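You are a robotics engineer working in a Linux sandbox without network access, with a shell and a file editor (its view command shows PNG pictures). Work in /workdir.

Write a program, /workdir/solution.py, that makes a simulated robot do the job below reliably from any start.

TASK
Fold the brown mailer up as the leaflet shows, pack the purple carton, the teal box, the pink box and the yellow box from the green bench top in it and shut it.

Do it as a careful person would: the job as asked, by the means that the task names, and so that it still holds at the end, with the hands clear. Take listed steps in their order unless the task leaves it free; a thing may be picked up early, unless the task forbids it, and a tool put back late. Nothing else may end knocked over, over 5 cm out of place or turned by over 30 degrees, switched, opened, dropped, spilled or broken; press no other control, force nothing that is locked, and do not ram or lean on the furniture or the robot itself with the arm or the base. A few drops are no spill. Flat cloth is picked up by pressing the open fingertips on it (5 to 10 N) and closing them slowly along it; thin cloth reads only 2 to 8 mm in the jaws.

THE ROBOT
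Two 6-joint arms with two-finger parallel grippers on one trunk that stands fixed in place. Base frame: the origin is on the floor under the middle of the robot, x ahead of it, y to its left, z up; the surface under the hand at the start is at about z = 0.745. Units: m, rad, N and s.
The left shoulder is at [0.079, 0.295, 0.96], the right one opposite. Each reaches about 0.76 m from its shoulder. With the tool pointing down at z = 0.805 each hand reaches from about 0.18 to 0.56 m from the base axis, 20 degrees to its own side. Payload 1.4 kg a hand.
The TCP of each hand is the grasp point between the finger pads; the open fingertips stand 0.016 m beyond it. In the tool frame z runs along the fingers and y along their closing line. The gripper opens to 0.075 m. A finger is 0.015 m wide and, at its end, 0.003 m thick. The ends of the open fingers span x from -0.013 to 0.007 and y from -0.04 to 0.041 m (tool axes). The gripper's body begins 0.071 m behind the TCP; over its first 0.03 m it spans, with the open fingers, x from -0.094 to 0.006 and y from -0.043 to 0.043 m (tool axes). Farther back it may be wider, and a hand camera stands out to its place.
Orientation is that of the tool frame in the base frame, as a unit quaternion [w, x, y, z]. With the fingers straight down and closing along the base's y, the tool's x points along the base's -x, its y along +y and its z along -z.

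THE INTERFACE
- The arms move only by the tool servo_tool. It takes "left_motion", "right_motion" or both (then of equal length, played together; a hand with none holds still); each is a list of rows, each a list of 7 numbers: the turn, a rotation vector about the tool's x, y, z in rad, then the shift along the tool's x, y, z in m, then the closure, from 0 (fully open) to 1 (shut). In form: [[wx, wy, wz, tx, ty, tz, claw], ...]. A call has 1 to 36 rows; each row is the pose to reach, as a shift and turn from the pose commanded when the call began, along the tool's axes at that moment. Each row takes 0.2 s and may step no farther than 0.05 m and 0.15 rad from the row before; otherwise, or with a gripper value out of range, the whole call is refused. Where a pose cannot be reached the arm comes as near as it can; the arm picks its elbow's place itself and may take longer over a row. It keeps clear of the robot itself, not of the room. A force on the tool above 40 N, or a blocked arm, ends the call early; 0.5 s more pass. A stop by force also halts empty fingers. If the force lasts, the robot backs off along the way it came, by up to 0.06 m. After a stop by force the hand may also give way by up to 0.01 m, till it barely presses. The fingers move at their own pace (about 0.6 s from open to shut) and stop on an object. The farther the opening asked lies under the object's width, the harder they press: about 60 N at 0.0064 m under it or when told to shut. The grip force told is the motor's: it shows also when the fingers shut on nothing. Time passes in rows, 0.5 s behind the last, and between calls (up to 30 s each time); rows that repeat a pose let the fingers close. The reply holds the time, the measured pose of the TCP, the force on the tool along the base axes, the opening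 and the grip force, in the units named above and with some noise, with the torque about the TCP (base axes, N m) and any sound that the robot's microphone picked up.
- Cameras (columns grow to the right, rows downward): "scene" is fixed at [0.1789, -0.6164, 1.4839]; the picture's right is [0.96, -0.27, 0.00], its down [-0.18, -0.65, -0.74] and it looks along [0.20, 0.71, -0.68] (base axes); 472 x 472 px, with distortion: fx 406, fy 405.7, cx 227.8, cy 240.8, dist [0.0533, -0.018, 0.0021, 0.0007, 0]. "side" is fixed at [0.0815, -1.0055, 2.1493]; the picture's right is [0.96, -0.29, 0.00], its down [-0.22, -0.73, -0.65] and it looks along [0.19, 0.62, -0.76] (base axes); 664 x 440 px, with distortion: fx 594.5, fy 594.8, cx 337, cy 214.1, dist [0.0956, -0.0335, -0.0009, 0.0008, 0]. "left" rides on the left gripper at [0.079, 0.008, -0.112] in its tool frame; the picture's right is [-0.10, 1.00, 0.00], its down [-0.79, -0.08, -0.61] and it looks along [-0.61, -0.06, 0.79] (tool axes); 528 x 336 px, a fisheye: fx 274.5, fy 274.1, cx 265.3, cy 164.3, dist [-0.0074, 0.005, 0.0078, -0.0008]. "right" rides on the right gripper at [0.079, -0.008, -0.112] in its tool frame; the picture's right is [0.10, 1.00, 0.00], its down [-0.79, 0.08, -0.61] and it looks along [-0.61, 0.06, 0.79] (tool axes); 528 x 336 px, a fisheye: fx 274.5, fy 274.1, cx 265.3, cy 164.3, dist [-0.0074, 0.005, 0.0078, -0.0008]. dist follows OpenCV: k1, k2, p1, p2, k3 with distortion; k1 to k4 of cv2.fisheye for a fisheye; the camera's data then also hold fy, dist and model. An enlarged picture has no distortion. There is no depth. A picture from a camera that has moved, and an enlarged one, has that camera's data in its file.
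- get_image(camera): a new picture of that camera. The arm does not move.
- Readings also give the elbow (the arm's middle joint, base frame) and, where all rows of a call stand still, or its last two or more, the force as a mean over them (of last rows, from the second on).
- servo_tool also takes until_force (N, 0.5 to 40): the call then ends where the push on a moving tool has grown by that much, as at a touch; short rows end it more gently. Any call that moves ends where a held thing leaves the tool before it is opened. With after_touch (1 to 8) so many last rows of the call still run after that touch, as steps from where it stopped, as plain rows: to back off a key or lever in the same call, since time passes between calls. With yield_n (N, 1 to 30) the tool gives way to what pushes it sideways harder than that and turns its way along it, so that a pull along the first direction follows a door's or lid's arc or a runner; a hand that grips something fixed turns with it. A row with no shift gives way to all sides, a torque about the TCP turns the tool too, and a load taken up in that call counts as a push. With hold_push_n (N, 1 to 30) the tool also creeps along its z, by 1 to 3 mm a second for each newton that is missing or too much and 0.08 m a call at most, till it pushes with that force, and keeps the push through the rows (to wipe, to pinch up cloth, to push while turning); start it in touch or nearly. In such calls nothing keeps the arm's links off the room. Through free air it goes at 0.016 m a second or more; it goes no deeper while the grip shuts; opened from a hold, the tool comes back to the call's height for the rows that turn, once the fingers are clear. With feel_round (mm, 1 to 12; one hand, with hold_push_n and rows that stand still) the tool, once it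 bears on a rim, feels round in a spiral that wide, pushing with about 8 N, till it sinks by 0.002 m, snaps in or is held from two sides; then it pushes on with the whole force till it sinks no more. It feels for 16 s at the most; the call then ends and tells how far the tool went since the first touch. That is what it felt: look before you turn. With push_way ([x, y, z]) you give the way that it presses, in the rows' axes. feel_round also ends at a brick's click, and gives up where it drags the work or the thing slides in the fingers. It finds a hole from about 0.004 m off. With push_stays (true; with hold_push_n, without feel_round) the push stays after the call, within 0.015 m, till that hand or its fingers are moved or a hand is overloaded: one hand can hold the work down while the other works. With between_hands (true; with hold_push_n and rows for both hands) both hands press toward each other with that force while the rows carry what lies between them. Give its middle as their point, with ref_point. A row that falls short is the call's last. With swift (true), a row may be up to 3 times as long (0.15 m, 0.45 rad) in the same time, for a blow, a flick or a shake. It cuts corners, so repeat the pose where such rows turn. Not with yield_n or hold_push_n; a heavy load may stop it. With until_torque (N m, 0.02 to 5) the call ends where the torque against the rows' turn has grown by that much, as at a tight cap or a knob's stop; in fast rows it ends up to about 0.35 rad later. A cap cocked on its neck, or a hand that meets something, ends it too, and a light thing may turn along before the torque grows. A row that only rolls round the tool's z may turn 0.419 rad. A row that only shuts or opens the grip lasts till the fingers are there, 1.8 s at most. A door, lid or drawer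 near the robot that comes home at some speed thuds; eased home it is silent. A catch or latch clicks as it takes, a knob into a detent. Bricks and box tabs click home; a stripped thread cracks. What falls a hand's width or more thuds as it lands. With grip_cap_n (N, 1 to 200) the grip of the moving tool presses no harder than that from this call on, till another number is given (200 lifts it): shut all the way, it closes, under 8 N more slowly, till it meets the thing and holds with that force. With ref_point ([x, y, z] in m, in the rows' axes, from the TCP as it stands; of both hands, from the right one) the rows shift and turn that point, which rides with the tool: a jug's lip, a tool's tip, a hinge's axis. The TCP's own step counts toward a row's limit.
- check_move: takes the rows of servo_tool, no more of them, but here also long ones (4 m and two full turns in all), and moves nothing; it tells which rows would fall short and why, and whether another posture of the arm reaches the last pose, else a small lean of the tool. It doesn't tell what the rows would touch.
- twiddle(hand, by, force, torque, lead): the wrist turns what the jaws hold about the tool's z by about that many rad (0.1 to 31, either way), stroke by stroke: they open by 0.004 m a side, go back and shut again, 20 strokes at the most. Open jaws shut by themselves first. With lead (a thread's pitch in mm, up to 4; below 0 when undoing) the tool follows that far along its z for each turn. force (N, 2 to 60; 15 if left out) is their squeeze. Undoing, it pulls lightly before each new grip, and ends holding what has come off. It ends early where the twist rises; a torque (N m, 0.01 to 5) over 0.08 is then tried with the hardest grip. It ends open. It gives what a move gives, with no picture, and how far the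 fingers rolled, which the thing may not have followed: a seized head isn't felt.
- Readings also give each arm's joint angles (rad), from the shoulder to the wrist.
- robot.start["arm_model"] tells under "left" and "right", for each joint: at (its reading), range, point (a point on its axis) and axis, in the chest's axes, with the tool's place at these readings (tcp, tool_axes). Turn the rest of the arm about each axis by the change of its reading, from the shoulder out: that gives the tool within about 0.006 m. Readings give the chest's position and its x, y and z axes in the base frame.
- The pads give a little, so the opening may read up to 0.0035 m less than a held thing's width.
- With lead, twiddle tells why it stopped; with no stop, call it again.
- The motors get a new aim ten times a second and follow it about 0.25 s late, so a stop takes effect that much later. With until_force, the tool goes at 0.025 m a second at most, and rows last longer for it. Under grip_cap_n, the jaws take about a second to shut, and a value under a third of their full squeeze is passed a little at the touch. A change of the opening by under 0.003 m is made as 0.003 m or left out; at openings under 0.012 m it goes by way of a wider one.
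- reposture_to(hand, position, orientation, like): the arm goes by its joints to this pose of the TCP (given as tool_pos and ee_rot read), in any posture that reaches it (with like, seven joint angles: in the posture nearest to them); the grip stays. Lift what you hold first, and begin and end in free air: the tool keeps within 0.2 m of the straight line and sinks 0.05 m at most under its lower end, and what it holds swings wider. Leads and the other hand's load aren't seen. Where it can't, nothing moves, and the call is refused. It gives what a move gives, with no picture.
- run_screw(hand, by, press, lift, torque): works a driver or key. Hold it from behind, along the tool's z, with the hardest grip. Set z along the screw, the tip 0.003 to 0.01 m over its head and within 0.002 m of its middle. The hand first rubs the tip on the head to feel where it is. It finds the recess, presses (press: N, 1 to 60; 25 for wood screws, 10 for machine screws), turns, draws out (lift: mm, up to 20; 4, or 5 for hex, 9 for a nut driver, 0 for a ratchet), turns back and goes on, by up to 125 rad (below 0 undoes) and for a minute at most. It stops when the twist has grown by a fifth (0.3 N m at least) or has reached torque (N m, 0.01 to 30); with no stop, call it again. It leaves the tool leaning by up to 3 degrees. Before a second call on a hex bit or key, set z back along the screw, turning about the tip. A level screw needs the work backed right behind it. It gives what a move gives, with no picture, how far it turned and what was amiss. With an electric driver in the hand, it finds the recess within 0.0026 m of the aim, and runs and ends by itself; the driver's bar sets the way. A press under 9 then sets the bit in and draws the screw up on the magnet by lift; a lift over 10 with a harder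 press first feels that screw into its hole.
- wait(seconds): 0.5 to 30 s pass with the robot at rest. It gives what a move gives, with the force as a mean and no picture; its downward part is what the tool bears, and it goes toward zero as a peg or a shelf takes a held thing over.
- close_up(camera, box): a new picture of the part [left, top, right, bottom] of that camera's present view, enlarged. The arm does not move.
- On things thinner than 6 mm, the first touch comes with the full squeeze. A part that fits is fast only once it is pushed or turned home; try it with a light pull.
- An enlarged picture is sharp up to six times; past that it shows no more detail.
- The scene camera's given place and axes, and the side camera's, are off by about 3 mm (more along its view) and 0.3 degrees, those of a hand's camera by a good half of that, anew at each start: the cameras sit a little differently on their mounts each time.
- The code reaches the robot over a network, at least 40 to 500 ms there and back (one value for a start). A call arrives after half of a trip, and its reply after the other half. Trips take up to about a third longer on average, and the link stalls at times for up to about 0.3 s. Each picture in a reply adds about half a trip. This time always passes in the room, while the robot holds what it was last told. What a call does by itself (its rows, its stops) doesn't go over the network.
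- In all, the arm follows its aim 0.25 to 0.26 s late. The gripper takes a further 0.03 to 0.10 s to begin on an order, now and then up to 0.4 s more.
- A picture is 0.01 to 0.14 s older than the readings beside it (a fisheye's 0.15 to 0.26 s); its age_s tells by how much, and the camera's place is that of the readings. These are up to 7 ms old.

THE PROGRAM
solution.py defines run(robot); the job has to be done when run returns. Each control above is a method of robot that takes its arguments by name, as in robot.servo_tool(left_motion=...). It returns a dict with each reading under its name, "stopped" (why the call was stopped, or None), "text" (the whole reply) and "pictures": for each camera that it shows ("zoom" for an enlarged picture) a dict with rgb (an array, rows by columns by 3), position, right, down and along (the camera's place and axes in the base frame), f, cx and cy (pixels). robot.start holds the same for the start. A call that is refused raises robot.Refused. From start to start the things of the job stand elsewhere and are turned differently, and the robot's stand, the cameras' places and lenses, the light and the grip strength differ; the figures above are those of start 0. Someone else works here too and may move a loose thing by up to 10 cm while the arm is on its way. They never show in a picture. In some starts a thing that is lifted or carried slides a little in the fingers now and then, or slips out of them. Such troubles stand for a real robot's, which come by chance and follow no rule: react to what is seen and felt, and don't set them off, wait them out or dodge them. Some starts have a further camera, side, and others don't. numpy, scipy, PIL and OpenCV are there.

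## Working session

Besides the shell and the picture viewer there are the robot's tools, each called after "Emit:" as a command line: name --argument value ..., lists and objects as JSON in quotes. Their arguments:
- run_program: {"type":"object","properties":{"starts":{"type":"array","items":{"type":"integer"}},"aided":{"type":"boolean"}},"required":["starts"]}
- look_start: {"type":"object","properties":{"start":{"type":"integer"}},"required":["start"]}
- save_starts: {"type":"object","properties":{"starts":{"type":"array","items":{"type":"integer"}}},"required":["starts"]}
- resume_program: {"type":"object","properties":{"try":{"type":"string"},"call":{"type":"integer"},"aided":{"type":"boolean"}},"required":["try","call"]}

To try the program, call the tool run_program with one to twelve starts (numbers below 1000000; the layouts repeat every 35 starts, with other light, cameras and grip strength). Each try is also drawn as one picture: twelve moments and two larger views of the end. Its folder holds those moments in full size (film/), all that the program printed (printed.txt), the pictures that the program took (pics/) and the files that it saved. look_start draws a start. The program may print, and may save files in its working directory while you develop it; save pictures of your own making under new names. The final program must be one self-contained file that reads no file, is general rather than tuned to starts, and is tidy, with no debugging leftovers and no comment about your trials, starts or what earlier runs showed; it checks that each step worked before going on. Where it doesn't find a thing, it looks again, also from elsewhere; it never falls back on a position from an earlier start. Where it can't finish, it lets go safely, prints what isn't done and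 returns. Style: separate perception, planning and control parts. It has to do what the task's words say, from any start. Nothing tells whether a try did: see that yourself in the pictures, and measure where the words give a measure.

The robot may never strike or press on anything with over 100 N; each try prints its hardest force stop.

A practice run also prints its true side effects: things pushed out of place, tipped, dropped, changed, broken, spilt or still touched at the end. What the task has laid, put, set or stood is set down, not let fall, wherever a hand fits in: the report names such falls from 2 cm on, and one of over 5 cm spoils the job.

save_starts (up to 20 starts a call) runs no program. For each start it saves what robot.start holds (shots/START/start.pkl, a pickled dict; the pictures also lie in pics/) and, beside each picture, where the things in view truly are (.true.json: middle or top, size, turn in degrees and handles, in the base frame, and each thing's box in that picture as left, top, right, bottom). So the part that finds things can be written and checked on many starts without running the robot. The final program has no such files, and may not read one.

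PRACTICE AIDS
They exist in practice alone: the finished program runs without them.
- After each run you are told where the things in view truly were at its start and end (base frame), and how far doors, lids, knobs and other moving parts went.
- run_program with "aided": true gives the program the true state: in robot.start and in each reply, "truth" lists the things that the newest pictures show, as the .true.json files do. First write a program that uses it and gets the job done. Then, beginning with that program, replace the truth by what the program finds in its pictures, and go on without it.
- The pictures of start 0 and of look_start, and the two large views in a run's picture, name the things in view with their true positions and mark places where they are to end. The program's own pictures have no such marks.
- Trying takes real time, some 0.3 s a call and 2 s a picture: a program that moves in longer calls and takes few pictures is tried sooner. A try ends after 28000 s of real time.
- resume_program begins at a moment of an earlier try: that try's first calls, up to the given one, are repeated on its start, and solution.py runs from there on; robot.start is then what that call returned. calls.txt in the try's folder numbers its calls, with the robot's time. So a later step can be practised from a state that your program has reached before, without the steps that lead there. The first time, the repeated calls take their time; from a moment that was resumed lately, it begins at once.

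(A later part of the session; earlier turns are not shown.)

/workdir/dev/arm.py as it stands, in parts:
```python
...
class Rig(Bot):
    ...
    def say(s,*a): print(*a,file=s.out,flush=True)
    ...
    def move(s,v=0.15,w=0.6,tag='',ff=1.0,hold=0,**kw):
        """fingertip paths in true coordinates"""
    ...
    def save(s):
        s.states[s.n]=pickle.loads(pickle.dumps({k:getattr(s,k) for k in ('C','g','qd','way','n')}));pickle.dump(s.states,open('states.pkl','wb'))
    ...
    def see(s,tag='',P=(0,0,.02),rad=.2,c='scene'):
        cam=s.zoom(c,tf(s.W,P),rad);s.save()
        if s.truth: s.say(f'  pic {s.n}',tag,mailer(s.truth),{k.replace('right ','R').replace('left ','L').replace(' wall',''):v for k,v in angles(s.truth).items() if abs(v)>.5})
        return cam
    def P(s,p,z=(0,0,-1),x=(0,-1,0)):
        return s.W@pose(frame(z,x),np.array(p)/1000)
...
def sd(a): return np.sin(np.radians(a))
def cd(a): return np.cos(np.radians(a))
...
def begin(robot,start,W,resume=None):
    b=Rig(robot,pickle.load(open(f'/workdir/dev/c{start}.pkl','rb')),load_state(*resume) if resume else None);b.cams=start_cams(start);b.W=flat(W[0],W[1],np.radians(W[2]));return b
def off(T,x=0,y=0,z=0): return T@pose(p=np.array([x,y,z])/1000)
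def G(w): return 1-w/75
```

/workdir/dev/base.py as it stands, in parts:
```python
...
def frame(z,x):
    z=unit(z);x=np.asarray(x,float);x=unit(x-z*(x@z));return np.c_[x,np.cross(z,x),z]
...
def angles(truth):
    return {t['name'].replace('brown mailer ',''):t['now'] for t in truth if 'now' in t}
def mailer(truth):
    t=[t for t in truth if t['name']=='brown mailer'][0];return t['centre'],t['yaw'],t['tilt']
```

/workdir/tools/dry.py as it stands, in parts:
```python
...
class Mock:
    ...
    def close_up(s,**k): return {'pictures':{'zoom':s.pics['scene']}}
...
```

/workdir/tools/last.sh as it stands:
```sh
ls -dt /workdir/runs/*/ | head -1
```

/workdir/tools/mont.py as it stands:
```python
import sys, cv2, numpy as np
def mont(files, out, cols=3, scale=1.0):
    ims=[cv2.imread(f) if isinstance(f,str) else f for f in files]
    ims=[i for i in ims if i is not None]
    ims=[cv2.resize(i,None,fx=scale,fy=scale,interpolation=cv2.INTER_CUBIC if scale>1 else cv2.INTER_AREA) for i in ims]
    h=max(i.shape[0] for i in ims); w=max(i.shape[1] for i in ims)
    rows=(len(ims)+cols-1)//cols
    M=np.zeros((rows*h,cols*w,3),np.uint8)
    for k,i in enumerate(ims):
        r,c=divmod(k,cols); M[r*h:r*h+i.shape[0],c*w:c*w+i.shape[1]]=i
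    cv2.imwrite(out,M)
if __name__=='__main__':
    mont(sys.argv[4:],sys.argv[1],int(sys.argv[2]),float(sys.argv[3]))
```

```bash
cd /workdir; cat dev/model.py; cat dev/arm.py; cat tools/show.sh tools/dry.py
```

```text
from base import *
HALF=0.0014
def _mir(p): return [(-x,y) for x,y in p[::-1]]
_ear=[(95,62.4),(146,62.4),(150,66.4),(150,109.3),(125.3,123.2),(95,125.6)]
RIGHT={
 'front_ear':('front',[(x,-y) for x,y in _ear[::-1]],95),
 'back_ear':('back',_ear,95),
 'outer':('base',[(98.2,-59),(104,-60.4),(166.2,-60.4),(166.2,60.4),(104,60.4),(98.2,59)],98.2),
 'top':('outer',[(166.2,-56.3),(173.2,-56.1),(173.2,56.1),(166.2,56.3)],166.2),
 'inner':('top',[(173.2,-56.1),(239.5,-53.4),(239.5,-43),(242.4,-41),(242.4,-21.5),(239.5,-19.5),(239.5,19.5),(242.4,21.5),(242.4,41),(239.5,43),(239.5,53.4),(173.2,56.1)],173.2),
 'wing':('lid',[(87.4,130),(96,131),(107,135.5),(117,142.5),(127,152),(137,164),(146.2,178.5),(146.2,215),(87.4,235.5)],87.4)}
PANELS={
 'base':(None,[(-98.2,-59),(98.2,-59),(98.2,59),(-98.2,59)],None),
 'front':('base',[(-95,-127),(-11,-127),(-9.5,-121.5),(-5.5,-117.5),(0,-116),(5.5,-117.5),(9.5,-121.5),(11,-127),(95,-127),(95,-59),(-95,-59)],((0,-59),(-1,0))),
 'back':('base',[(-95,59),(95,59),(95,127),(-95,127)],((0,59),(1,0))),
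 'lid':('back',[(-87.4,127),(87.4,127),(87.4,242),(-87.4,242)],((0,127),(1,0))),
 'tuck':('lid',[(-82.6,242),(82.6,242),(82.6,283),(81,291),(76.5,298),(70,302.3),(62,304),(-62,304),(-70,302.3),(-76.5,298),(-81,291),(-82.6,283)],((0,242),(1,0)))}
for n,(par,poly,x) in RIGHT.items():
    for s,side in((1,'R'),(-1,'L')):
        PANELS[n+side]=(par+side if par in RIGHT else par,poly if s>0 else _mir(poly),((s*x,0),(0,-s)))
def panel_frames(ang):
    F={}
    for n,(par,poly,hinge) in PANELS.items():
        if par is None: F[n]=pose(p=[0,0,HALF]);continue
        p=np.array([*hinge[0],0])/1000;R=cv2.Rodrigues(np.array([*hinge[1],0.])*np.radians(ang.get(n,0)))[0]
        F[n]=F[par]@pose(R,p-R@p)
    return F
def outline(step=5):
    out={}
    polys={n:np.array(v[1],np.float32) for n,v in PANELS.items()}
    for n,poly in polys.items():
        P=[];N=[]
        for a,b in zip(poly,np.roll(poly,-1,0)):
            L=np.linalg.norm(b-a);k=int(round(L/step));d=(b-a)/L;nr=np.array([d[1],-d[0]])
            if L<4: continue
            for i in range(k):
                p=a+(b-a)*(i+.5)/k
                if any(cv2.pointPolygonTest(o,tuple(map(float,p+nr*.7)),False)>0 for m,o in polys.items() if m!=n): continue
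                P.append([*p,0]);N.append([*nr,0])
        if P: out[n]=(np.array(P)/1000,np.array(N))
    return out
OUT=outline()
def chroma(rgb):
    f=rgb.astype(np.float32);return (f[...,0]-f[...,1])/(f[...,0]+f[...,1]+20)
def sample(img,uv):
    return cv2.remap(img,uv[...,0].astype(np.float32),uv[...,1].astype(np.float32),cv2.INTER_LINEAR,borderMode=cv2.BORDER_CONSTANT,borderValue=float('nan'))
def fit_flat(cam,W,T=None,ranges=(40,30,20,12,8,5,4,3)):
    """camera pose against the flat blank at W"""
    T=cam.T.copy() if T is None else T.copy();ch=cv2.GaussianBlur(chroma(cam.rgb),(0,0),.8)
    P=tf(W,np.vstack([v[0] for v in OUT.values()])+[0,0,HALF]);N=np.vstack([v[1] for v in OUT.values()])@W[:3,:3].T
    for r in ranges:
        Q=P+np.outer(np.where(((T[:3,3]-P)*N).sum(1)>0,-1,1),[0,0,HALF])
        u=cam.proj(Q,T);t=cam.proj(Q+np.cross([0,0,1],N)*1e-3,T)-u;n=np.c_[t[:,1],-t[:,0]];n/=np.linalg.norm(n,axis=1)[:,None]
        n*=np.sign((n*(cam.proj(Q+N*1e-3,T)-u)).sum(1))[:,None]
        s=np.arange(-r-3,r+3.1,.5);v=sample(ch,u[:,None]+n[:,None]*s[None,:,None])
        g=v[:,:-6]-v[:,6:];g=np.nan_to_num(g)
        g[(v[:,:-6]<0.02)|(v[:,6:]>-0.03)]=0
        sc=s[3:-3];j=np.argmax(g*(1-.3*np.abs(sc)/r),1);gm=g[np.arange(len(j)),j];ok=gm>.08
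        wgt=np.clip(g-gm[:,None]*.5,0,None)*(np.abs(sc[None]-sc[j][:,None])<3);d=(wgt*sc).sum(1)/(wgt.sum(1)+1e-9)
        Jm=[]
        for k in range(6):
            e=np.zeros(6);e[k]=1e-4;Jm.append(((cam.proj(Q,T@pose(rot(e[3:]),e[:3]))-u)*n).sum(1)/1e-4)
        Jm=np.array(Jm).T[ok];d=d[ok];x=np.zeros(6)
        for it in range(6):
            res=d-Jm@x;w=1/(1+(res/(r*.25 if it else r))**2)
            pr=np.diag([1/.01**2]*3+[1/.05**2]*3)*(r*r if r>8 else .1)
            x=np.linalg.solve(Jm.T@(Jm*w[:,None])+pr,Jm.T@(w*d))
        T=T@pose(rot(x[3:]),x[:3])
    return T,int(ok.sum()),float(np.median(np.abs(res)))
def draw(cam,W,ang={},T=None,scale=1,img=None,col=(0,0,255)):
    im=cv2.resize(cam.rgb[:,:,::-1],None,fx=scale,fy=scale,interpolation=cv2.INTER_CUBIC) if img is None else img
    F=panel_frames(ang)
    for n,(P,N) in OUT.items():
        for u in cam.proj(tf(W@F[n],P),T):
            if np.abs(u).max()<5000: cv2.circle(im,tuple(int(v) for v in (u+.5)*scale),1,col,-1)
    return im
from model import *
from scipy.optimize import least_squares
FRIC_P=np.array([8,23,15,22,18,20])*1e-3
FRIC_N=np.array([6,29,20,27,20,20])*1e-3
TIP=np.array([-0.001,0,0.016])
QMID=np.array([.5,.5,1.6,.8,1.57,0])
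def grav(T,P,A):
    pts=[(P[1]+P[2])/2,(P[2]+P[3])/2,P[4],tf(T,[-.044,0,-.1])];tau=np.zeros(6)
    for p,mm,f in zip(pts,[1.4,1.0,.7,.9],[1,2,3,5]):
        d=p-P[:f+1];tau[:f+1]+=-9.81*mm*(A[:f+1,0]*d[:,1]-A[:f+1,1]*d[:,0])
    return tau
# calibration vector: offsets 6, sag 3, play 1, base 6, mount 6
PRIOR=np.r_[.02,.03,.03,.08,.03,.04, .05,.08,.1, .003, .01,.01,.006,.005,.005,.01, .002,.002,.003,.003,.003,.003]
def true_pose(kin,p,q,way=0):
    g=grav(*kin.chain(q));d=p[:6]-p[9]*np.asarray(way,float);d[1:4]+=p[6:9]*(g[1:4]-[8,5,.8])*.01
    return pose(rot(p[13:16]),p[10:13]+[.3,0,.8]-rot(p[13:16])@[.3,0,.8])@kin.fk(q+d)
def calibrate(kin,data):
    def f(x,show=False):
        out=[]
        for q,way,Tt in data:
            P=true_pose(kin,x,q,way)@pose(rot(x[19:22]),x[16:19]);out.append(np.r_[(P-Tt)[:3,3]*1000,rvec(P[:3,:3]@Tt[:3,:3].T)*200]/.5)
        return np.array(out)*.5 if show else np.r_[np.ravel(out),x/PRIOR]
    x=least_squares(f,np.zeros(22)).x
    return x,f(x,True)
class Rig(Bot):
    def __init__(s,robot,cal,state=None):
        super().__init__(robot);s.cal=cal;s.way={h:np.zeros(6) for h in H};s.out=open('log.txt','w')
        s.qd={h:s.q(h) for h in H};s.states={}
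        if state: s.C,s.g,s.qd,s.way,s.n=[state[k] for k in ('C','g','qd','way','n')]
        s.qc={h:s.kin[h].ik(s.C[h],s.q(h))[0] for h in H}
    def say(s,*a): print(*a,file=s.out,flush=True)
    def true(s,h,q=None): return true_pose(s.kin[h],s.cal[h],s.q(h) if q is None else q,s.way[h])
    def tip(s,h): return s.true(h)@pose(p=TIP)
    def aim(s,h): return true_pose(s.kin[h],s.cal[h],s.qd[h])@pose(p=TIP)
    def solve(s,h,T,q):
        T=T@pose(p=-TIP);k=s.kin[h]
        for _ in range(3):
            q,e=k.ik(T@inv(true_pose(k,s.cal[h],q))@k.fk(q),q)
        return q,e
    def move(s,v=0.15,w=0.6,tag='',ff=1.0,hold=0,**kw):
        """fingertip paths in true coordinates"""
        paths={h:kw.pop(h) for h in H if h in kw};paths={h:(p if isinstance(p,list) else [p]) for h,p in paths.items()}
        C=s.C;s.C={h:s.aim(h) for h in H};R=s.rows(paths,v,w);s.C=C
        out={};qs={}
        for h in R:
            q=s.qd[h];way=s.way[h].copy();out[h]=[];qs[h]=[];worst=0;ref=q.copy()
            for T,g in R[h]:
                qn,e=s.solve(h,T,q);worst=max(worst,e);d=qn-ref;mv=np.abs(d)>.0015;way[mv]=np.sign(d[mv]);ref[mv]=qn[mv];q=qn
                qc=q+ff*way*(np.where(way>0,FRIC_P,FRIC_N)+s.cal[h][9]);out[h].append((s.kin[h].fk(qc),g));qs[h].append((q,way.copy()))
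            out[h]+=[out[h][-1]]*hold;qs[h]+=[qs[h][-1]]*hold
            if worst>1e-3: s.say('!! reach',tag,h,round(worst,4),np.round(q,2))
        o2={h:[] for h in out};q2={h:[] for h in out};cur=dict(s.C)
        for i in range(len(next(iter(out.values())))):
            D=[inv(cur[h])@out[h][i][0] for h in out];k=int(max(max(np.linalg.norm(d[:3,3])/.049,np.linalg.norm(rvec(d[:3,:3]))/.148) for d in D))+1
            for h in out:
                o2[h]+=[(interp(cur[h],out[h][i][0],j/k),out[h][i][1]) for j in range(1,k+1)];q2[h]+=[qs[h][i]]*k;cur[h]=out[h][i][0]
        out,qs=o2,q2
        n=len(next(iter(out.values())))
        for a in range(0,n,36):
            args={}
            for h in out:
                Ci=inv(s.C[h]);args[h+'_motion']=[[*rvec((Ci@T)[:3,:3]).tolist(),*(Ci@T)[:3,3].tolist(),float(g)] for T,g in out[h][a:a+36]]
            r=s.r.servo_tool(**args,**kw);s.last=r;s.n+=1
            for h in out:
                s.C[h],s.g[h]=out[h][min(a+36,n)-1];s.qd[h],s.way[h]=qs[h][min(a+36,n)-1]
            if r['stopped']:
                for h in out: s.C[h]=s.M(h);s.qd[h]=s.q(h)
                s.say(r['stopped'])
                break
        s.log(tag,list(out));return r
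    def save(s):
        s.states[s.n]=pickle.loads(pickle.dumps({k:getattr(s,k) for k in ('C','g','qd','way','n')}));pickle.dump(s.states,open('states.pkl','wb'))
    def log(s,tag,hs=H):
        r=s.last;Wi=inv(s.W);s.save()
        for h in hs:
            T=Wi@s.tip(h);A=Wi@s.aim(h)
            s.say(f"#{s.n} t={r['t']} {tag} {h[0]} tip={np.round(T[:3,3]*1000,1)} err={np.round((T-A)[:3,3]*1000,1)} F={np.round(Wi[:3,:3]@r[h+'_wrist_force'],1)} w={r[h+'_grip_width']}",*[l for l in r['text'].split('\n') if not l.startswith(('t:','left_','right_','left joints','right joints','chest')) and l not in (r['stopped'] or '') and not l.startswith('stops so far')])
    def see(s,tag='',P=(0,0,.02),rad=.2,c='scene'):
        cam=s.zoom(c,tf(s.W,P),rad);s.save()
        if s.truth: s.say(f'  pic {s.n}',tag,mailer(s.truth),{k.replace('right ','R').replace('left ','L').replace(' wall',''):v for k,v in angles(s.truth).items() if abs(v)>.5})
        return cam
    def P(s,p,z=(0,0,-1),x=(0,-1,0)):
        return s.W@pose(frame(z,x),np.array(p)/1000)
def load_state(run,n): return pickle.load(open(f'/workdir/runs/{run}/states.pkl','rb'))[n]
def sd(a): return np.sin(np.radians(a))
def cd(a): return np.cos(np.radians(a))
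DOWN=frame([0,0,-1],[-1,0,0])
def auto_cal(b,n=8):
    views=[(.00,.15,.90,0,0,0),(.10,.14,.84,-.5,-.3,1.4),(-.02,.17,.83,-.6,0,1.5),(.06,.12,.83,0,-.5,.7),(-.03,.13,.85,0,0,-.1),(.08,.18,.88,-.3,-.6,0),(.0,.19,.82,.15,-.1,1.2),(.04,.12,.86,-.7,-.2,.6)]
    data={h:[] for h in H};c=b.W[:3,3];cx=np.clip(c[0],.36,.42);cy=np.clip(c[1],-.05,.08)
    for dx,dy,z,rx,ry,rz in views[:n]:
        T={h:(pose(rot([rx*sg,ry,0])@rot([0,0,-sg*rz])@DOWN,[cx+dx,cy+sg*dy,z]),1) for h,sg in(('left',1),('right',-1))}
        b.move(**T,hold=1,v=.2,w=.7,tag='cal')
        for h in H:
            cam=b.pic(h);Tc,k,res=fit_flat(cam,b.W);Tt=Tc@inv(cam.T)@b.M(h);b.say(h,k,round(res,2))
            if k>60 and res<.5: data[h].append((b.q(h),b.way[h].copy(),Tt))
    cal={}
    for h in H:
        cal[h],o=calibrate(b.kin[h],data[h]);b.say(np.round(cal[h]*1000,1),o.std(0))
    pickle.dump(data,open('caldata.pkl','wb'));pickle.dump(cal,open('cal.pkl','wb'));b.cal=cal;b.save()

def begin(robot,start,W,resume=None):
    b=Rig(robot,pickle.load(open(f'/workdir/dev/c{start}.pkl','rb')),load_state(*resume) if resume else None);b.cams=start_cams(start);b.W=flat(W[0],W[1],np.radians(W[2]));return b
def off(T,x=0,y=0,z=0): return T@pose(p=np.array([x,y,z])/1000)
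def G(w): return 1-w/75
cd /workdir; rm -f v/a.png; R=$(sh tools/last.sh); cat $R/log.txt; python3 tools/mont.py v/a.png ${1:-4} ${2:-0.8} $(ls $R/pics/*${3:-zoom}.png | grep -v /000_)
import sys,os,runpy; sys.path.insert(0,'/workdir/dev')
from arm import *
class Mock:
    class Refused(Exception): pass
    def __init__(s,n,state=None):
        s.start=pickle.load(open(f'/workdir/shots/{n}/start.pkl','rb'));s.kin={h:Kin(s.start['arm_model'][h]) for h in H}
        s.C={h:read_pose(s.start,h) for h in H};s.q={h:np.array(s.start[h+'_joint angles'])[J] for h in H};s.t=0;s.w={h:.075 for h in H};s.pics=s.start['pictures']
        if state:
            s.C=dict(state['C']);s.q=dict(state['qd']);s.start=s.reply()
    def reply(s):
        r={'stopped':None,'text':'','t':round(s.t,1)}
        for h in H:
            T=s.kin[h].fk(s.q[h]);w=Ro.from_matrix(T[:3,:3]).as_quat()
            r.update({h+'_tool_pos':T[:3,3],h+'_ee_rot':[w[3],*w[:3]],h+'_wrist_force':[0,0,0],h+'_grip_width':s.w[h],h+'_joint angles':np.insert(s.q[h],2,0)})
        return r
    def servo_tool(s,**kw):
        for h in H:
            if h+'_motion' not in kw: continue
            rows=kw[h+'_motion'];assert 1<=len(rows)<=36;C=s.C[h]
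            for r in rows:
                T=C@pose(rot(r[:3]),r[3:6]);D=inv(s.C[h])@T;assert np.linalg.norm(D[:3,3])<=.05 and np.linalg.norm(rvec(D[:3,:3]))<=.15
                s.C[h]=T;q,_=s.kin[h].ik(T,s.q[h]);s.q[h]=np.clip(s.q[h],q-FRIC_P,q+FRIC_N);s.w[h]=.075*(1-r[6])
        s.t+=len(rows)*.2+.7
        return s.reply()
    def wait(s,seconds): return s.reply()
    def close_up(s,**k): return {'pictures':{'zoom':s.pics['scene']}}
    def get_image(s,camera): return {'pictures':{camera:s.pics[camera]}}
if __name__=='__main__':
    os.makedirs('/tmp/dry',exist_ok=True);os.chdir('/tmp/dry')
    m=runpy.run_path('/workdir/solution.py')
    st=load_state(*m['RESUME']) if m.get('RESUME') else None
    m['run'](Mock(int(sys.argv[1]),st))
    L=open('log.txt').read().split('\n');print('\n'.join([l for l in L if '!!' in l or len(sys.argv)>2]+L[-2:]))
```

View /workdir/start0/pics/000_scene.png

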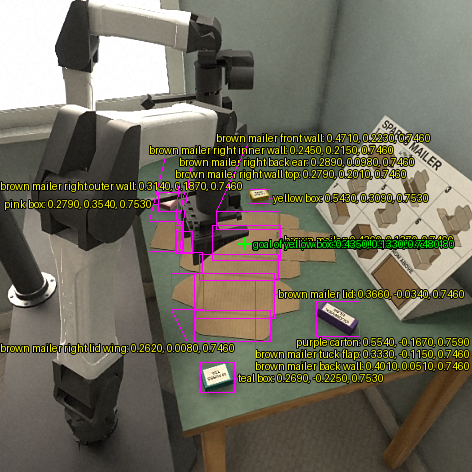

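```bash
cd /workdir; sh tools/show.sh 4 0.8; ls runs/012_start24; ls v
```

```text
#32 t=51.2  r tip=[  64.6 -108.6   14.7] err=[-0.4 -1.1 -1.9] F=[-0.9 -0.1  3.6] w=0.0499
#33 t=52.8  r tip=[  64.4 -108.4    9.8] err=[-0.6 -0.9  3.2] F=[-0.8 -1.2  9.5] w=0.0499
  pic 34  ([0.458, -0.006, 0.746], -87.0, 0) {}
#35 t=54.9  r tip=[  64.6 -109.2    8. ] err=[-0.4 -1.7  1.5] F=[-1.5 -1.5  7.8] w=0.0418
  pic 36 42 ([0.458, -0.006, 0.746], -87.0, 0) {}
#37 t=56.9  r tip=[  64.9 -109.9    6.6] err=[-0.1 -2.4  0.1] F=[-1.2 -3.9  7.5] w=0.0339
  pic 38 34 ([0.458, -0.006, 0.746], -87.0, 0) {}
#39 t=58.9  r tip=[  65.2 -111.3    5.6] err=[ 0.2 -3.8 -1. ] F=[-1.5 -2.   8. ] w=0.0257
  pic 40 26 ([0.459, -0.007, 0.746], -86.0, 0) {}
#41 t=60.9  r tip=[  63.3 -106.3   15.7] err=[-1.7  0.5  0.6] F=[-0.3 -1.2 -4.1] w=0.0257
  pic 42 10 ([0.459, -0.007, 0.746], -86.0, 0) {}
#43 t=63.0  r tip=[  64.3 -103.9   25.3] err=[-0.7  0.2 -0. ] F=[ 0.8 -0.8 -4.2] w=0.0257
  pic 44 20 ([0.459, -0.007, 0.746], -86.0, 0) {}
#45 t=65.1  r tip=[  64.4 -100.5   34.9] err=[-0.6 -0.9 -0.1] F=[-0.9 -1.4 -4.5] w=0.0257
  pic 46 30 ([0.459, -0.007, 0.746], -86.0, 0) {}
#47 t=67.6  r tip=[ 63.9 -90.2  47. ] err=[-1.1 -0.3 -0.6] F=[-0.4 -1.6 -5.2] w=0.0257
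  pic 48 45 ([0.459, -0.007, 0.746], -86.0, 0) {}
#49 t=69.8  r tip=[ 64.5 -79.3  56.1] err=[-0.5 -2.  -1.2] F=[ 5.  -5.   0.4] w=0.0257
  pic 50 60 ([0.459, -0.007, 0.746], -86.0, 0) {}
#51 t=72.1  r tip=[ 64.3 -62.9  62.7] err=[-0.7 -0.3 -0.7] F=[ 4.6 -5.8 -0.5] w=0.0257
  pic 52 75 ([0.459, -0.007, 0.746], -86.0, 0) {}
#53 t=74.4  r tip=[ 64.4 -47.6  64.2] err=[-0.6 -0.8 -1.3] F=[ 5.3 -5.6  0.5] w=0.0257
  pic 54 90 ([0.459, -0.007, 0.746], -86.0, 0) {}
#55 t=78.2  r tip=[  65.1 -104.4   92.5] err=[ 0.1  2.1 -1.1] F=[-4.9  4.8 -0.3] w=0.0497
  pic 56 rel ([0.459, -0.007, 0.746], -86.0, 0) {}
calls.txt
film
film.png
log.txt
pics
printed.txt
solution.py
states.pkl
a.png
b.png
rect.png
```

View /workdir/v/a.png

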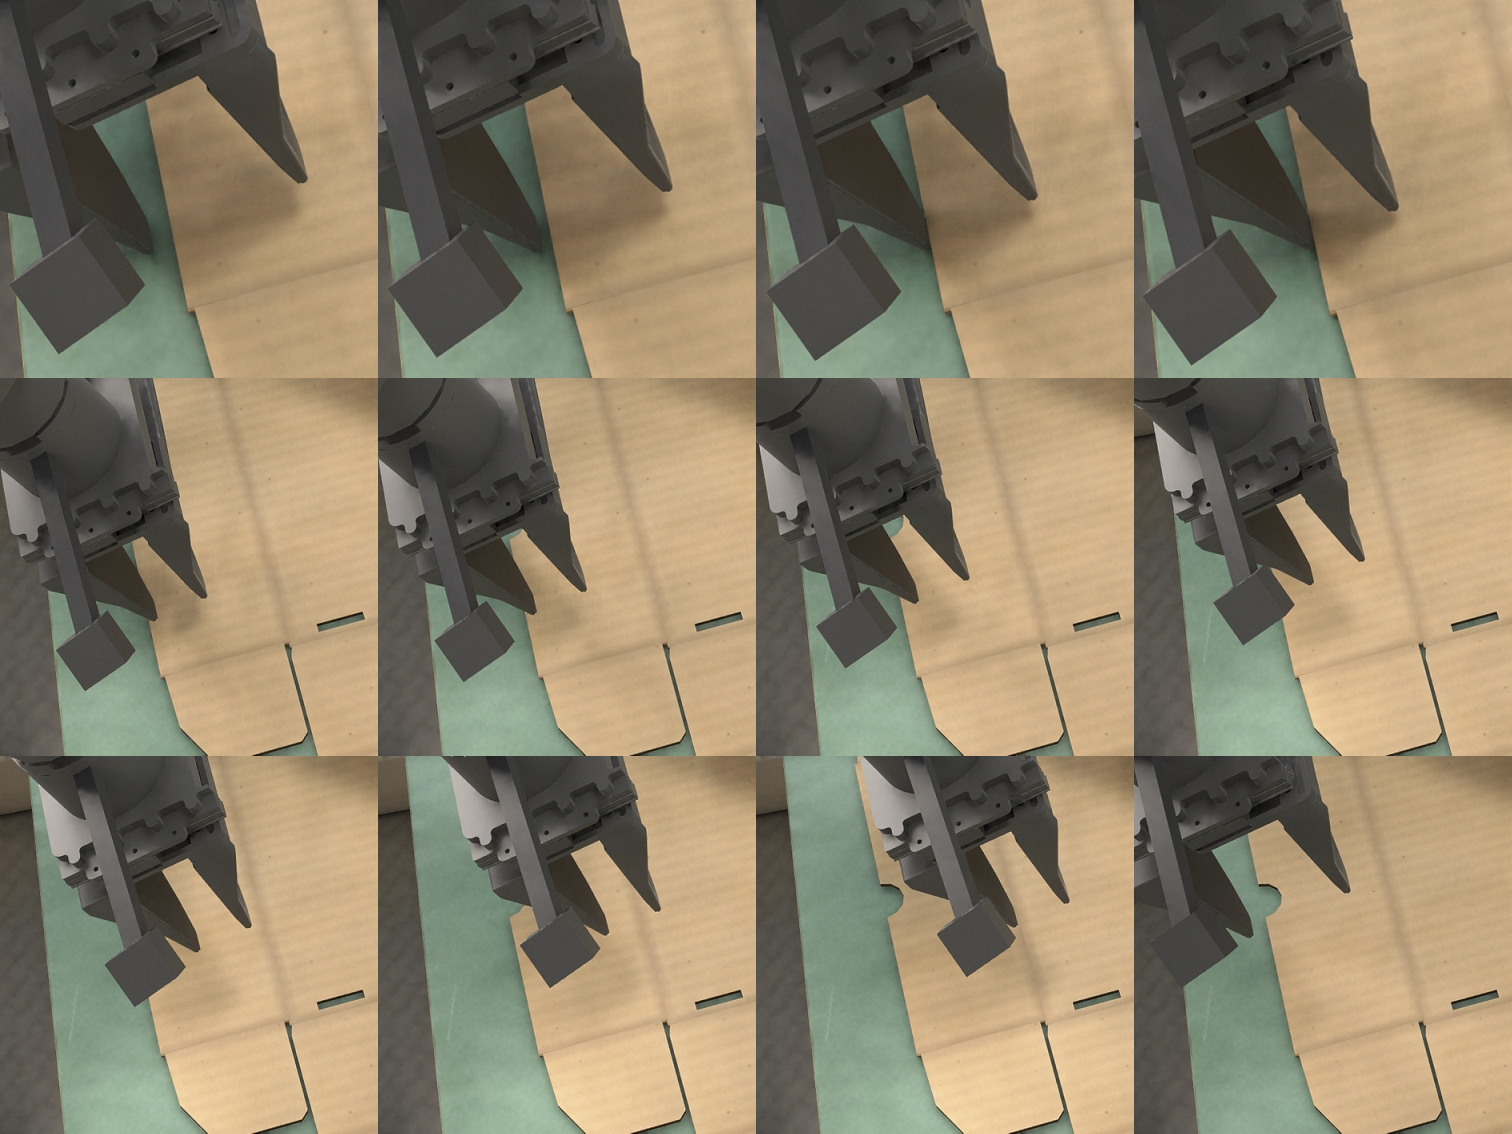

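```bash
cd /workdir; cat > solution.py <<'E'
import sys; sys.path.insert(0,'/workdir/dev')
from arm import *
RESUME=('011_start24',31)
def run(robot):
    b=begin(robot,24,(.458,-.006,-87),RESUME)
    zl=(sd(30),0,-cd(30));xl=(-1,-1,0)
    b.move(left=[b.P([-70,10,30],zl,xl),b.P([15,30,30],zl,xl),b.P([15,30,8],zl,xl)],v=.08)
    b.move(left=b.P([15,30,-20],zl,xl),v=.04)
    a=25;zr=(0,sd(a),-cd(a));xr=(1,0,0)
    F=lambda y,z,w: (off(b.P([30,y,z],zr,xr),y=-w/2),G(w))
    b.move(right=[(b.P([30,-130,30],zr,xr),1),F(-131,20,60),F(-131,8,60)],v=.05,hold=1)
    b.move(right=F(-131,-1,60),v=.03,hold=1)
    T=F(-131,-1,60)[0]
    b.move(right=(T,G(46)),hold=1)
    b.see('',P=(.03,-.12,0),rad=.06)
    for y,z in ((-116,1),(-112,3),(-111,7),(-111,12),(-110,20)):
        b.move(right=F(y,z,46),v=.01)
        b.see((y,z),P=(.03,-.12,0),rad=.06)
    for t in (30,45,60,75,90):
        b.move(right=F(-59-55*cd(t),55*sd(t),46),v=.03)
        b.see(t,P=(.03,-.1,0.03),rad=.1)
    b.move(right=[F(-90,65,60),F(-130,85,60)],v=.05)
    b.see('rel',P=(.03,-.1,0.03),rad=.1)
E
python3 tools/dry.py 24
```

```text
#58 t=25.6  r tip=[  30.  -102.8   97.7] err=[ 0. -0. -0.] F=[0. 0. 0.] w=0.06
```

Emit:
resume_program --try "011_start24" --call 31 --aided true

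```text
start 24: the program ran to its end; ended at 86 s after 28 calls; force stops 0; side effects: post box is still touched; picture: runs/013_start24/film.png
truly, at the start (base frame, m): brown mailer middle [0.458, -0.006, 0.746], turned -87.0 degrees; purple carton middle [0.341, -0.218, 0.759], turned -82.0 degrees; brown mailer inside top [0.462, -0.006, 0.748], turned -87.0 degrees; teal box middle [0.63, -0.205, 0.753], turned -29.0 degrees; pink box middle [0.526, 0.39, 0.753], turned -1.0 degrees; yellow box middle [0.625, 0.235, 0.753], turned 108.0 degrees; brown mailer right front ear middle [0.373, -0.132, 0.746], turned to -0.0 degrees (shut 90.0, open 0.0); brown mailer front wall middle [0.366, -0.011, 0.746], turned to 0.0 degrees (shut 90.0, open 0.0); brown mailer right outer wall middle [0.465, -0.139, 0.746], turned to -0.0 degrees (shut 90.0, open 0.0); brown mailer right wall top middle [0.467, -0.176, 0.746], turned to 0.0 degrees (shut 90.0, open 0.0); brown mailer left front ear middle [0.36, 0.11, 0.746], turned to -0.0 degrees (shut 90.0, open 0.0); brown mailer right inner wall middle [0.469, -0.213, 0.746], turned to 0.0 degrees (shut 90.0, open 0.0); brown mailer left outer wall middle [0.451, 0.126, 0.746], turned to -0.0 degrees (shut 90.0, open 0.0); brown mailer right back ear middle [0.556, -0.123, 0.746], turned to 0.0 degrees (shut 90.0, open 0.0); brown mailer back wall middle [0.551, -0.001, 0.746], turned to -0.0 degrees (shut 90.0, open 0.0); brown mailer left inner wall middle [0.447, 0.2, 0.746], turned to 0.0 degrees (shut 90.0, open 0.0)
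truly, at the end (base frame, m): brown mailer middle [0.462, -0.01, 0.746], turned -87.0 degrees; purple carton middle [0.341, -0.218, 0.759], turned -82.0 degrees; brown mailer inside top [0.466, -0.01, 0.748], turned -87.0 degrees; teal box middle [0.63, -0.205, 0.753], turned -29.0 degrees; pink box middle [0.526, 0.39, 0.753], turned -1.0 degrees; yellow box middle [0.625, 0.235, 0.753], turned 108.0 degrees; brown mailer front wall middle [0.369, -0.015, 0.747], turned to 0.1 degrees (shut 90.0, open 0.0); brown mailer back wall middle [0.555, -0.005, 0.746], turned to 0.0 degrees (shut 90.0, open 0.0); brown mailer right front ear middle [0.377, -0.136, 0.747], turned to 0.0 degrees (shut 90.0, open 0.0); brown mailer right outer wall middle [0.469, -0.142, 0.746], turned to 0.0 degrees (shut 90.0, open 0.0); brown mailer right back ear middle [0.56, -0.126, 0.747], turned to 0.0 degrees (shut 90.0, open 0.0); brown mailer left outer wall middle [0.454, 0.122, 0.746], turned to 0.0 degrees (shut 90.0, open 0.0); brown mailer left back ear middle [0.546, 0.116, 0.747], turned to 0.0 degrees (shut 90.0, open 0.0); brown mailer lid middle [0.646, 0.001, 0.746], turned to -0.0 degrees (shut 90.0, open 0.0); brown mailer left front ear middle [0.363, 0.106, 0.747], turned to 0.0 degrees (shut 90.0, open 0.0); brown mailer right wall top middle [0.471, -0.18, 0.747], turned to -0.0 degrees (shut 90.0, open 0.0)
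truly, parts that move: brown mailer right front ear turns from 90 (shut) to 0 (open) degrees: -0 at the start, -0 to -0 on the way, 0 at the end; brown mailer front wall turns from 90 (shut) to 0 (open) degrees: 0 at the start, 0 to 0.1 on the way, 0.1 at the end; brown mailer right outer wall turns from 90 (shut) to 0 (open) degrees: -0 at the start, -0 to -0 on the way, 0 at the end; brown mailer right wall top turns from 90 (shut) to 0 (open) degrees: 0 at the start, 0 to 0 on the way, -0 at the end; brown mailer left front ear turns from 90 (shut) to 0 (open) degrees: -0 at the start, -0 to -0 on the way, 0 at the end; brown mailer right inner wall turns from 90 (shut) to 0 (open) degrees: 0 at the start, 0 to 0 on the way, 0 at the end; brown mailer left outer wall turns from 90 (shut) to 0 (open) degrees: -0 at the start, -0 to -0 on the way, 0 at the end; brown mailer right back ear turns from 90 (shut) to 0 (open) degrees: 0 at the start, 0 to 0 on the way, 0 at the end
```

```bash
cd /workdir; sh tools/show.sh 4 0.7
```

```text
#32 t=51.6  l tip=[16.1 29.4  9.9] err=[ 1.1 -0.6  1.9] F=[-0.4  1.9  2.1] w=0.0
#33 t=53.4  l tip=[17.5 31.6  5.3] err=[ 2.5  1.6 25.3] F=[-3.4 -1.  10.5] w=0.0
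#34 t=56.6  r tip=[  28.8 -105.1   19.4] err=[-1.2 -1.3 -1.3] F=[-1.  -0.3  3.1] w=0.0605
#35 t=58.2  r tip=[  28.7 -105.    14.2] err=[-1.3 -1.2  2.5] F=[-2.  -1.9  8.4] w=0.0605
#36 t=59.8  r tip=[  29.3 -105.4   11.9] err=[-0.7 -1.6  0.2] F=[-2.  -2.   6.6] w=0.0462
  pic 37  ([0.458, -0.007, 0.746], -87.0, 0) {}
#38 t=62.3  r tip=[  31.9 -103.1   10.7] err=[ 1.9 -7.9 -0. ] F=[ 7.7 -8.6  5.3] w=0.0464
  pic 39 (-116, 1) ([0.459, -0.008, 0.746], -87.0, 0) {}
#40 t=64.7  r tip=[  31.9 -101.1   10. ] err=[ 1.9 -9.9 -2.7] F=[ 5.  -7.4  3.8] w=0.0464
  pic 41 (-112, 3) ([0.461, -0.009, 0.746], -87.0, 0) {}
#42 t=67.0  r tip=[ 34.  -99.6  10.8] err=[ 4.  -9.4 -5.9] F=[ 1.7 -2.5 -4. ] w=0.0464
  pic 43 (-111, 7) ([0.461, -0.01, 0.746], -87.0, 0) {}
#44 t=69.2  r tip=[ 28.7 -95.   18.8] err=[-1.3 -4.8 -2.9] F=[ 0.2 -1.2 -3.9] w=0.0464
  pic 45 (-111, 12) ([0.461, -0.01, 0.746], -87.0, 0) {}
#46 t=72.0  r tip=[ 27.3 -93.   27.1] err=[-2.7 -3.8 -2.6] F=[-0.6 -0.6 -4.8] w=0.0464
  pic 47 (-110, 20) ([0.461, -0.01, 0.746], -87.0, 0) {}
#48 t=74.0  r tip=[ 27.5 -91.   32.7] err=[-2.5 -5.2 -4.6] F=[-0.3 -0.6 -4. ] w=0.0464
  pic 49 30 ([0.461, -0.01, 0.746], -87.0, 0) {}
#50 t=75.7  r tip=[ 27.8 -90.3  33. ] err=[ -2.2 -13.2 -15.6] F=[-0.3 -1.3 -4.5] w=0.0464 right hand out of reach, approached as far as the arm can: row 1 (row 1: the arm would meet the other arm; short by 0.005 m and 0.0 rad)
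  pic 51 45 ([0.461, -0.01, 0.746], -87.0, 0) {}
#52 t=77.5  r tip=[ 27.8 -90.3  33. ] err=[ -2.2 -24.6 -24.3] F=[ 0.  -1.2 -3.9] w=0.0464 right hand out of reach, approached as far as the arm can: row 1 (row 1: the arm would meet the other arm; short by 0.005 m and 0.0 rad)
  pic 53 60 ([0.461, -0.01, 0.746], -87.0, 0) {}
#54 t=79.8  r tip=[ 26.7 -76.6  38.1] err=[ -3.3 -24.3 -24.8] F=[ 5.4 -5.3  0.9] w=0.0464
  pic 55 75 ([0.461, -0.01, 0.746], -87.0, 0) {}
#56 t=82.3  r tip=[ 27.1 -61.7  41.5] err=[ -2.9 -23.6 -23.2] F=[ 5.5 -5.7  1.1] w=0.0464
  pic 57 90 ([0.461, -0.01, 0.746], -87.0, 0) {}
#58 t=84.7  r tip=[ 30.8 -67.3  40.2] err=[  0.8  35.6 -57.5] F=[-4.2  4.9 -3.4] w=0.0605 right hand out of reach, approached as far as the arm can: row 1 (row 1: the arm would meet the other arm; short by 0.005 m and 0.017 rad)
  pic 59 rel ([0.462, -0.01, 0.746], -87.0, 0) {}
```

View /workdir/v/a.png

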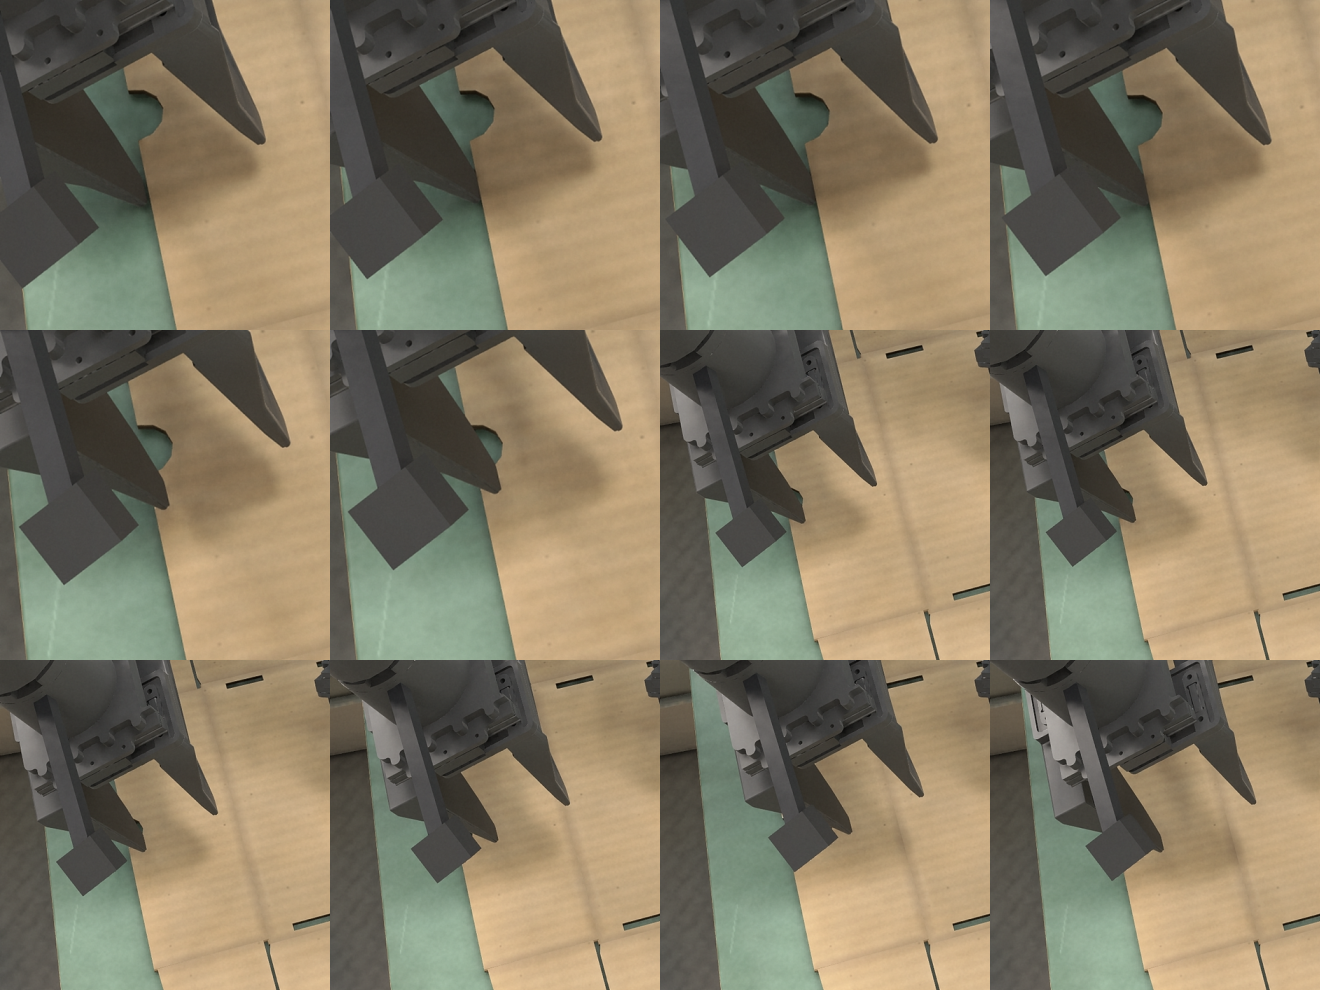

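```bash
cd /workdir; cat >> dev/arm.py <<'E'
def hz(b,h,box=(150,60,380,290),tag=''):
    r=b.r.close_up(camera=h,box=list(box));b.n+=1;b.truth=r.get('truth');b.save()
    if b.truth: b.say(f'  pic {b.n}',tag,mailer(b.truth),{k.replace('right ','R').replace('left ','L').replace(' wall',''):v for k,v in angles(b.truth).items() if abs(v)>.15})
E
cat > solution.py <<'E'
import sys; sys.path.insert(0,'/workdir/dev')
from arm import *
RESUME=('011_start24',31)
def run(robot):
    b=begin(robot,24,(.458,-.006,-87),RESUME)
    zl=(sd(20),0,-cd(20));xl=(-1,-1,0)
    b.move(left=b.P([-70,10,-30],zl,xl),v=.04)
    a=6;zr=(-sd(a),0,-cd(a));xr=(0,-1,0)
    sg=np.sign((frame(zr,xr)[:,1])[0])
    F=lambda x,z,w: (off(b.P([x,5,z],zr,xr),y=-sg*w/2),G(w))
    b.move(right=[(b.P([65,-137,50],(0,sd(20),-cd(20)),(1,0,0)),1),F(244,50,75),F(244,8,75)],v=.1,hold=1)
    b.move(right=F(244,-2,75),v=.03,hold=1)
    box=(250,60,450,260)
    hz(b,'right',box)
    T=F(244,-2,75)[0]
    b.move(right=(T,G(55)),hold=1)
    hz(b,'right',box)
    for x,z in ((226,0),(224,3),(224,6),(224,9),(224,14),(224,24)):
        b.move(right=F(x,z,55),v=.01)
        hz(b,'right',box,(x,z))
    b.see('',P=(.2,0,0.02),rad=.08)
E
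python3 tools/dry.py 24
```

```text
#48 t=16.6  r tip=[196.5   4.9  26.8] err=[-0.1 -0.1 -0.1] F=[0. 0. 0.] w=0.05499999999999999
```

Emit:
resume_program --try "011_start24" --call 31 --aided true

```text
start 24: the program ran to its end; ended at 75 s after 19 calls; force stops 0; side effects: post box is still touched; post box right inner is still touched; picture: runs/014_start24/film.png
truly, at the start (base frame, m): brown mailer middle [0.458, -0.006, 0.746], turned -87.0 degrees; purple carton middle [0.341, -0.218, 0.759], turned -82.0 degrees; brown mailer inside top [0.462, -0.006, 0.748], turned -87.0 degrees; teal box middle [0.63, -0.205, 0.753], turned -29.0 degrees; pink box middle [0.526, 0.39, 0.753], turned -1.0 degrees; yellow box middle [0.625, 0.235, 0.753], turned 108.0 degrees; brown mailer right front ear middle [0.373, -0.132, 0.746], turned to -0.0 degrees (shut 90.0, open 0.0); brown mailer front wall middle [0.366, -0.011, 0.746], turned to 0.0 degrees (shut 90.0, open 0.0); brown mailer right outer wall middle [0.465, -0.139, 0.746], turned to -0.0 degrees (shut 90.0, open 0.0); brown mailer right wall top middle [0.467, -0.176, 0.746], turned to 0.0 degrees (shut 90.0, open 0.0); brown mailer left front ear middle [0.36, 0.11, 0.746], turned to -0.0 degrees (shut 90.0, open 0.0); brown mailer right inner wall middle [0.469, -0.213, 0.746], turned to 0.0 degrees (shut 90.0, open 0.0); brown mailer left outer wall middle [0.451, 0.126, 0.746], turned to -0.0 degrees (shut 90.0, open 0.0); brown mailer right back ear middle [0.556, -0.123, 0.746], turned to 0.0 degrees (shut 90.0, open 0.0); brown mailer back wall middle [0.551, -0.001, 0.746], turned to -0.0 degrees (shut 90.0, open 0.0); brown mailer left inner wall middle [0.447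, 0.2, 0.746], turned to 0.0 degrees (shut 90.0, open 0.0)
truly, at the end (base frame, m): brown mailer middle [0.458, -0.006, 0.746], turned -87.0 degrees; purple carton middle [0.341, -0.218, 0.759], turned -82.0 degrees; brown mailer inside top [0.462, -0.006, 0.748], turned -87.0 degrees; teal box middle [0.63, -0.205, 0.753], turned -29.0 degrees; pink box middle [0.526, 0.39, 0.753], turned -1.0 degrees; yellow box middle [0.625, 0.235, 0.753], turned 108.0 degrees; brown mailer right inner wall middle [0.469, -0.211, 0.762], turned to 3.9 degrees (shut 90.0, open 0.0); brown mailer right wall top middle [0.467, -0.176, 0.754], turned to 4.3 degrees (shut 90.0, open 0.0); brown mailer left outer wall middle [0.451, 0.126, 0.746], turned to 0.0 degrees (shut 90.0, open 0.0); brown mailer right outer wall middle [0.465, -0.139, 0.75], turned to 5.6 degrees (shut 90.0, open 0.0); brown mailer left back ear middle [0.543, 0.12, 0.746], turned to 0.0 degrees (shut 90.0, open 0.0); brown mailer left wall top middle [0.449, 0.163, 0.747], turned to -0.0 degrees (shut 90.0, open 0.0); brown mailer left front ear middle [0.36, 0.11, 0.747], turned to 0.0 degrees (shut 90.0, open 0.0); brown mailer back wall middle [0.551, -0.001, 0.746], turned to 0.0 degrees (shut 90.0, open 0.0); brown mailer front wall middle [0.366, -0.011, 0.747], turned to 0.0 degrees (shut 90.0, open 0.0); brown mailer right back ear middle [0.556, -0.123, 0.747], turned to -0.0 degrees (shut 90.0, open 0.0)
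truly, parts that move: brown mailer right front ear turns from 90 (shut) to 0 (open) degrees: -0 at the start, -0 to -0 on the way, -0 at the end; brown mailer front wall turns from 90 (shut) to 0 (open) degrees: 0 at the start, 0 to 0 on the way, 0 at the end; brown mailer right outer wall turns from 90 (shut) to 0 (open) degrees: -0 at the start, -0 to 5.6 on the way, 5.6 at the end; brown mailer right wall top turns from 90 (shut) to 0 (open) degrees: 0 at the start, 0 to 4.3 on the way, 4.3 at the end; brown mailer left front ear turns from 90 (shut) to 0 (open) degrees: -0 at the start, -0 to -0 on the way, 0 at the end; brown mailer right inner wall turns from 90 (shut) to 0 (open) degrees: 0 at the start, 0 to 3.9 on the way, 3.9 at the end; brown mailer left outer wall turns from 90 (shut) to 0 (open) degrees: -0 at the start, -0 to -0 on the way, 0 at the end; brown mailer right back ear turns from 90 (shut) to 0 (open) degrees: 0 at the start, 0 to 0 on the way, -0 at the end
```

```bash
cd /workdir; sh tools/show.sh 3 0.7
```

```text
#32 t=49.8  l tip=[-67.2  10.1   2.8] err=[ 2.8  0.1 32.8] F=[-2.7 -1.2 15.5] w=0.0
#33 t=55.2  r tip=[208.1   7.5  12.5] err=[1.4 2.5 0.6] F=[0.5 0.9 2.6] w=0.075
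#34 t=56.8  r tip=[207.4   6.8   2.3] err=[0.7 1.8 0.4] F=[0.  0.2 2.6] w=0.075
  pic 35  ([0.458, -0.006, 0.746], -87.0, 0) {}
#36 t=59.0  r tip=[209.8   7.5   0.8] err=[ 3.1  2.5 -1.1] F=[0.9 1.4 2.7] w=0.055
  pic 37  ([0.458, -0.006, 0.746], -87.0, 0) {}
#38 t=61.6  r tip=[208.7   5.6   4.1] err=[10.1  0.6  1.3] F=[ 4.4 -6.2  0.6] w=0.0552
  pic 39 (226, 0) ([0.458, -0.006, 0.746], -87.0, 0) {'Rwall top': 0.2, 'Router': 1.5}
#40 t=63.8  r tip=[209.2   4.7   6.8] err=[12.5 -0.3  0.9] F=[ 4.3 -2.5 -2.8] w=0.0552
  pic 41 (224, 3) ([0.458, -0.006, 0.746], -87.0, 0) {'Rinner': 0.7, 'Rwall top': 0.9, 'Router': 2.1}
#42 t=65.8  r tip=[208.4   5.1   8.7] err=[11.7  0.1 -0.2] F=[ 3.3  1.  -3.3] w=0.0552
  pic 43 (224, 6) ([0.458, -0.006, 0.746], -87.0, 0) {'Rinner': 1.0, 'Rwall top': 1.2, 'Router': 2.4}
#44 t=68.1  r tip=[208.6   5.4   9.1] err=[12.   0.4 -2.8] F=[ 4.1  2.7 -4.6] w=0.0552
  pic 45 (224, 9) ([0.458, -0.006, 0.746], -87.0, 0) {'Rinner': 1.3, 'Rwall top': 1.5, 'Router': 2.7}
#46 t=70.4  r tip=[207.7   5.7  14.2] err=[11.   0.7 -2.7] F=[ 3.8  2.3 -3.5] w=0.0552
  pic 47 (224, 14) ([0.458, -0.006, 0.746], -87.0, 0) {'Rinner': 2.1, 'Rwall top': 2.3, 'Router': 3.3}
#48 t=73.1  r tip=[207.2   5.4  24. ] err=[10.6  0.4 -2.9] F=[ 3.5 -0.4 -3.3] w=0.0552
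  pic 49 (224, 24) ([0.458, -0.006, 0.746], -87.0, 0) {'Rinner': 3.8, 'Rwall top': 4.2, 'Router': 5.6}
  pic 50  ([0.458, -0.006, 0.746], -87.0, 0) {'Rinner': 3.9, 'Rwall top': 4.3, 'Router': 5.6}
```

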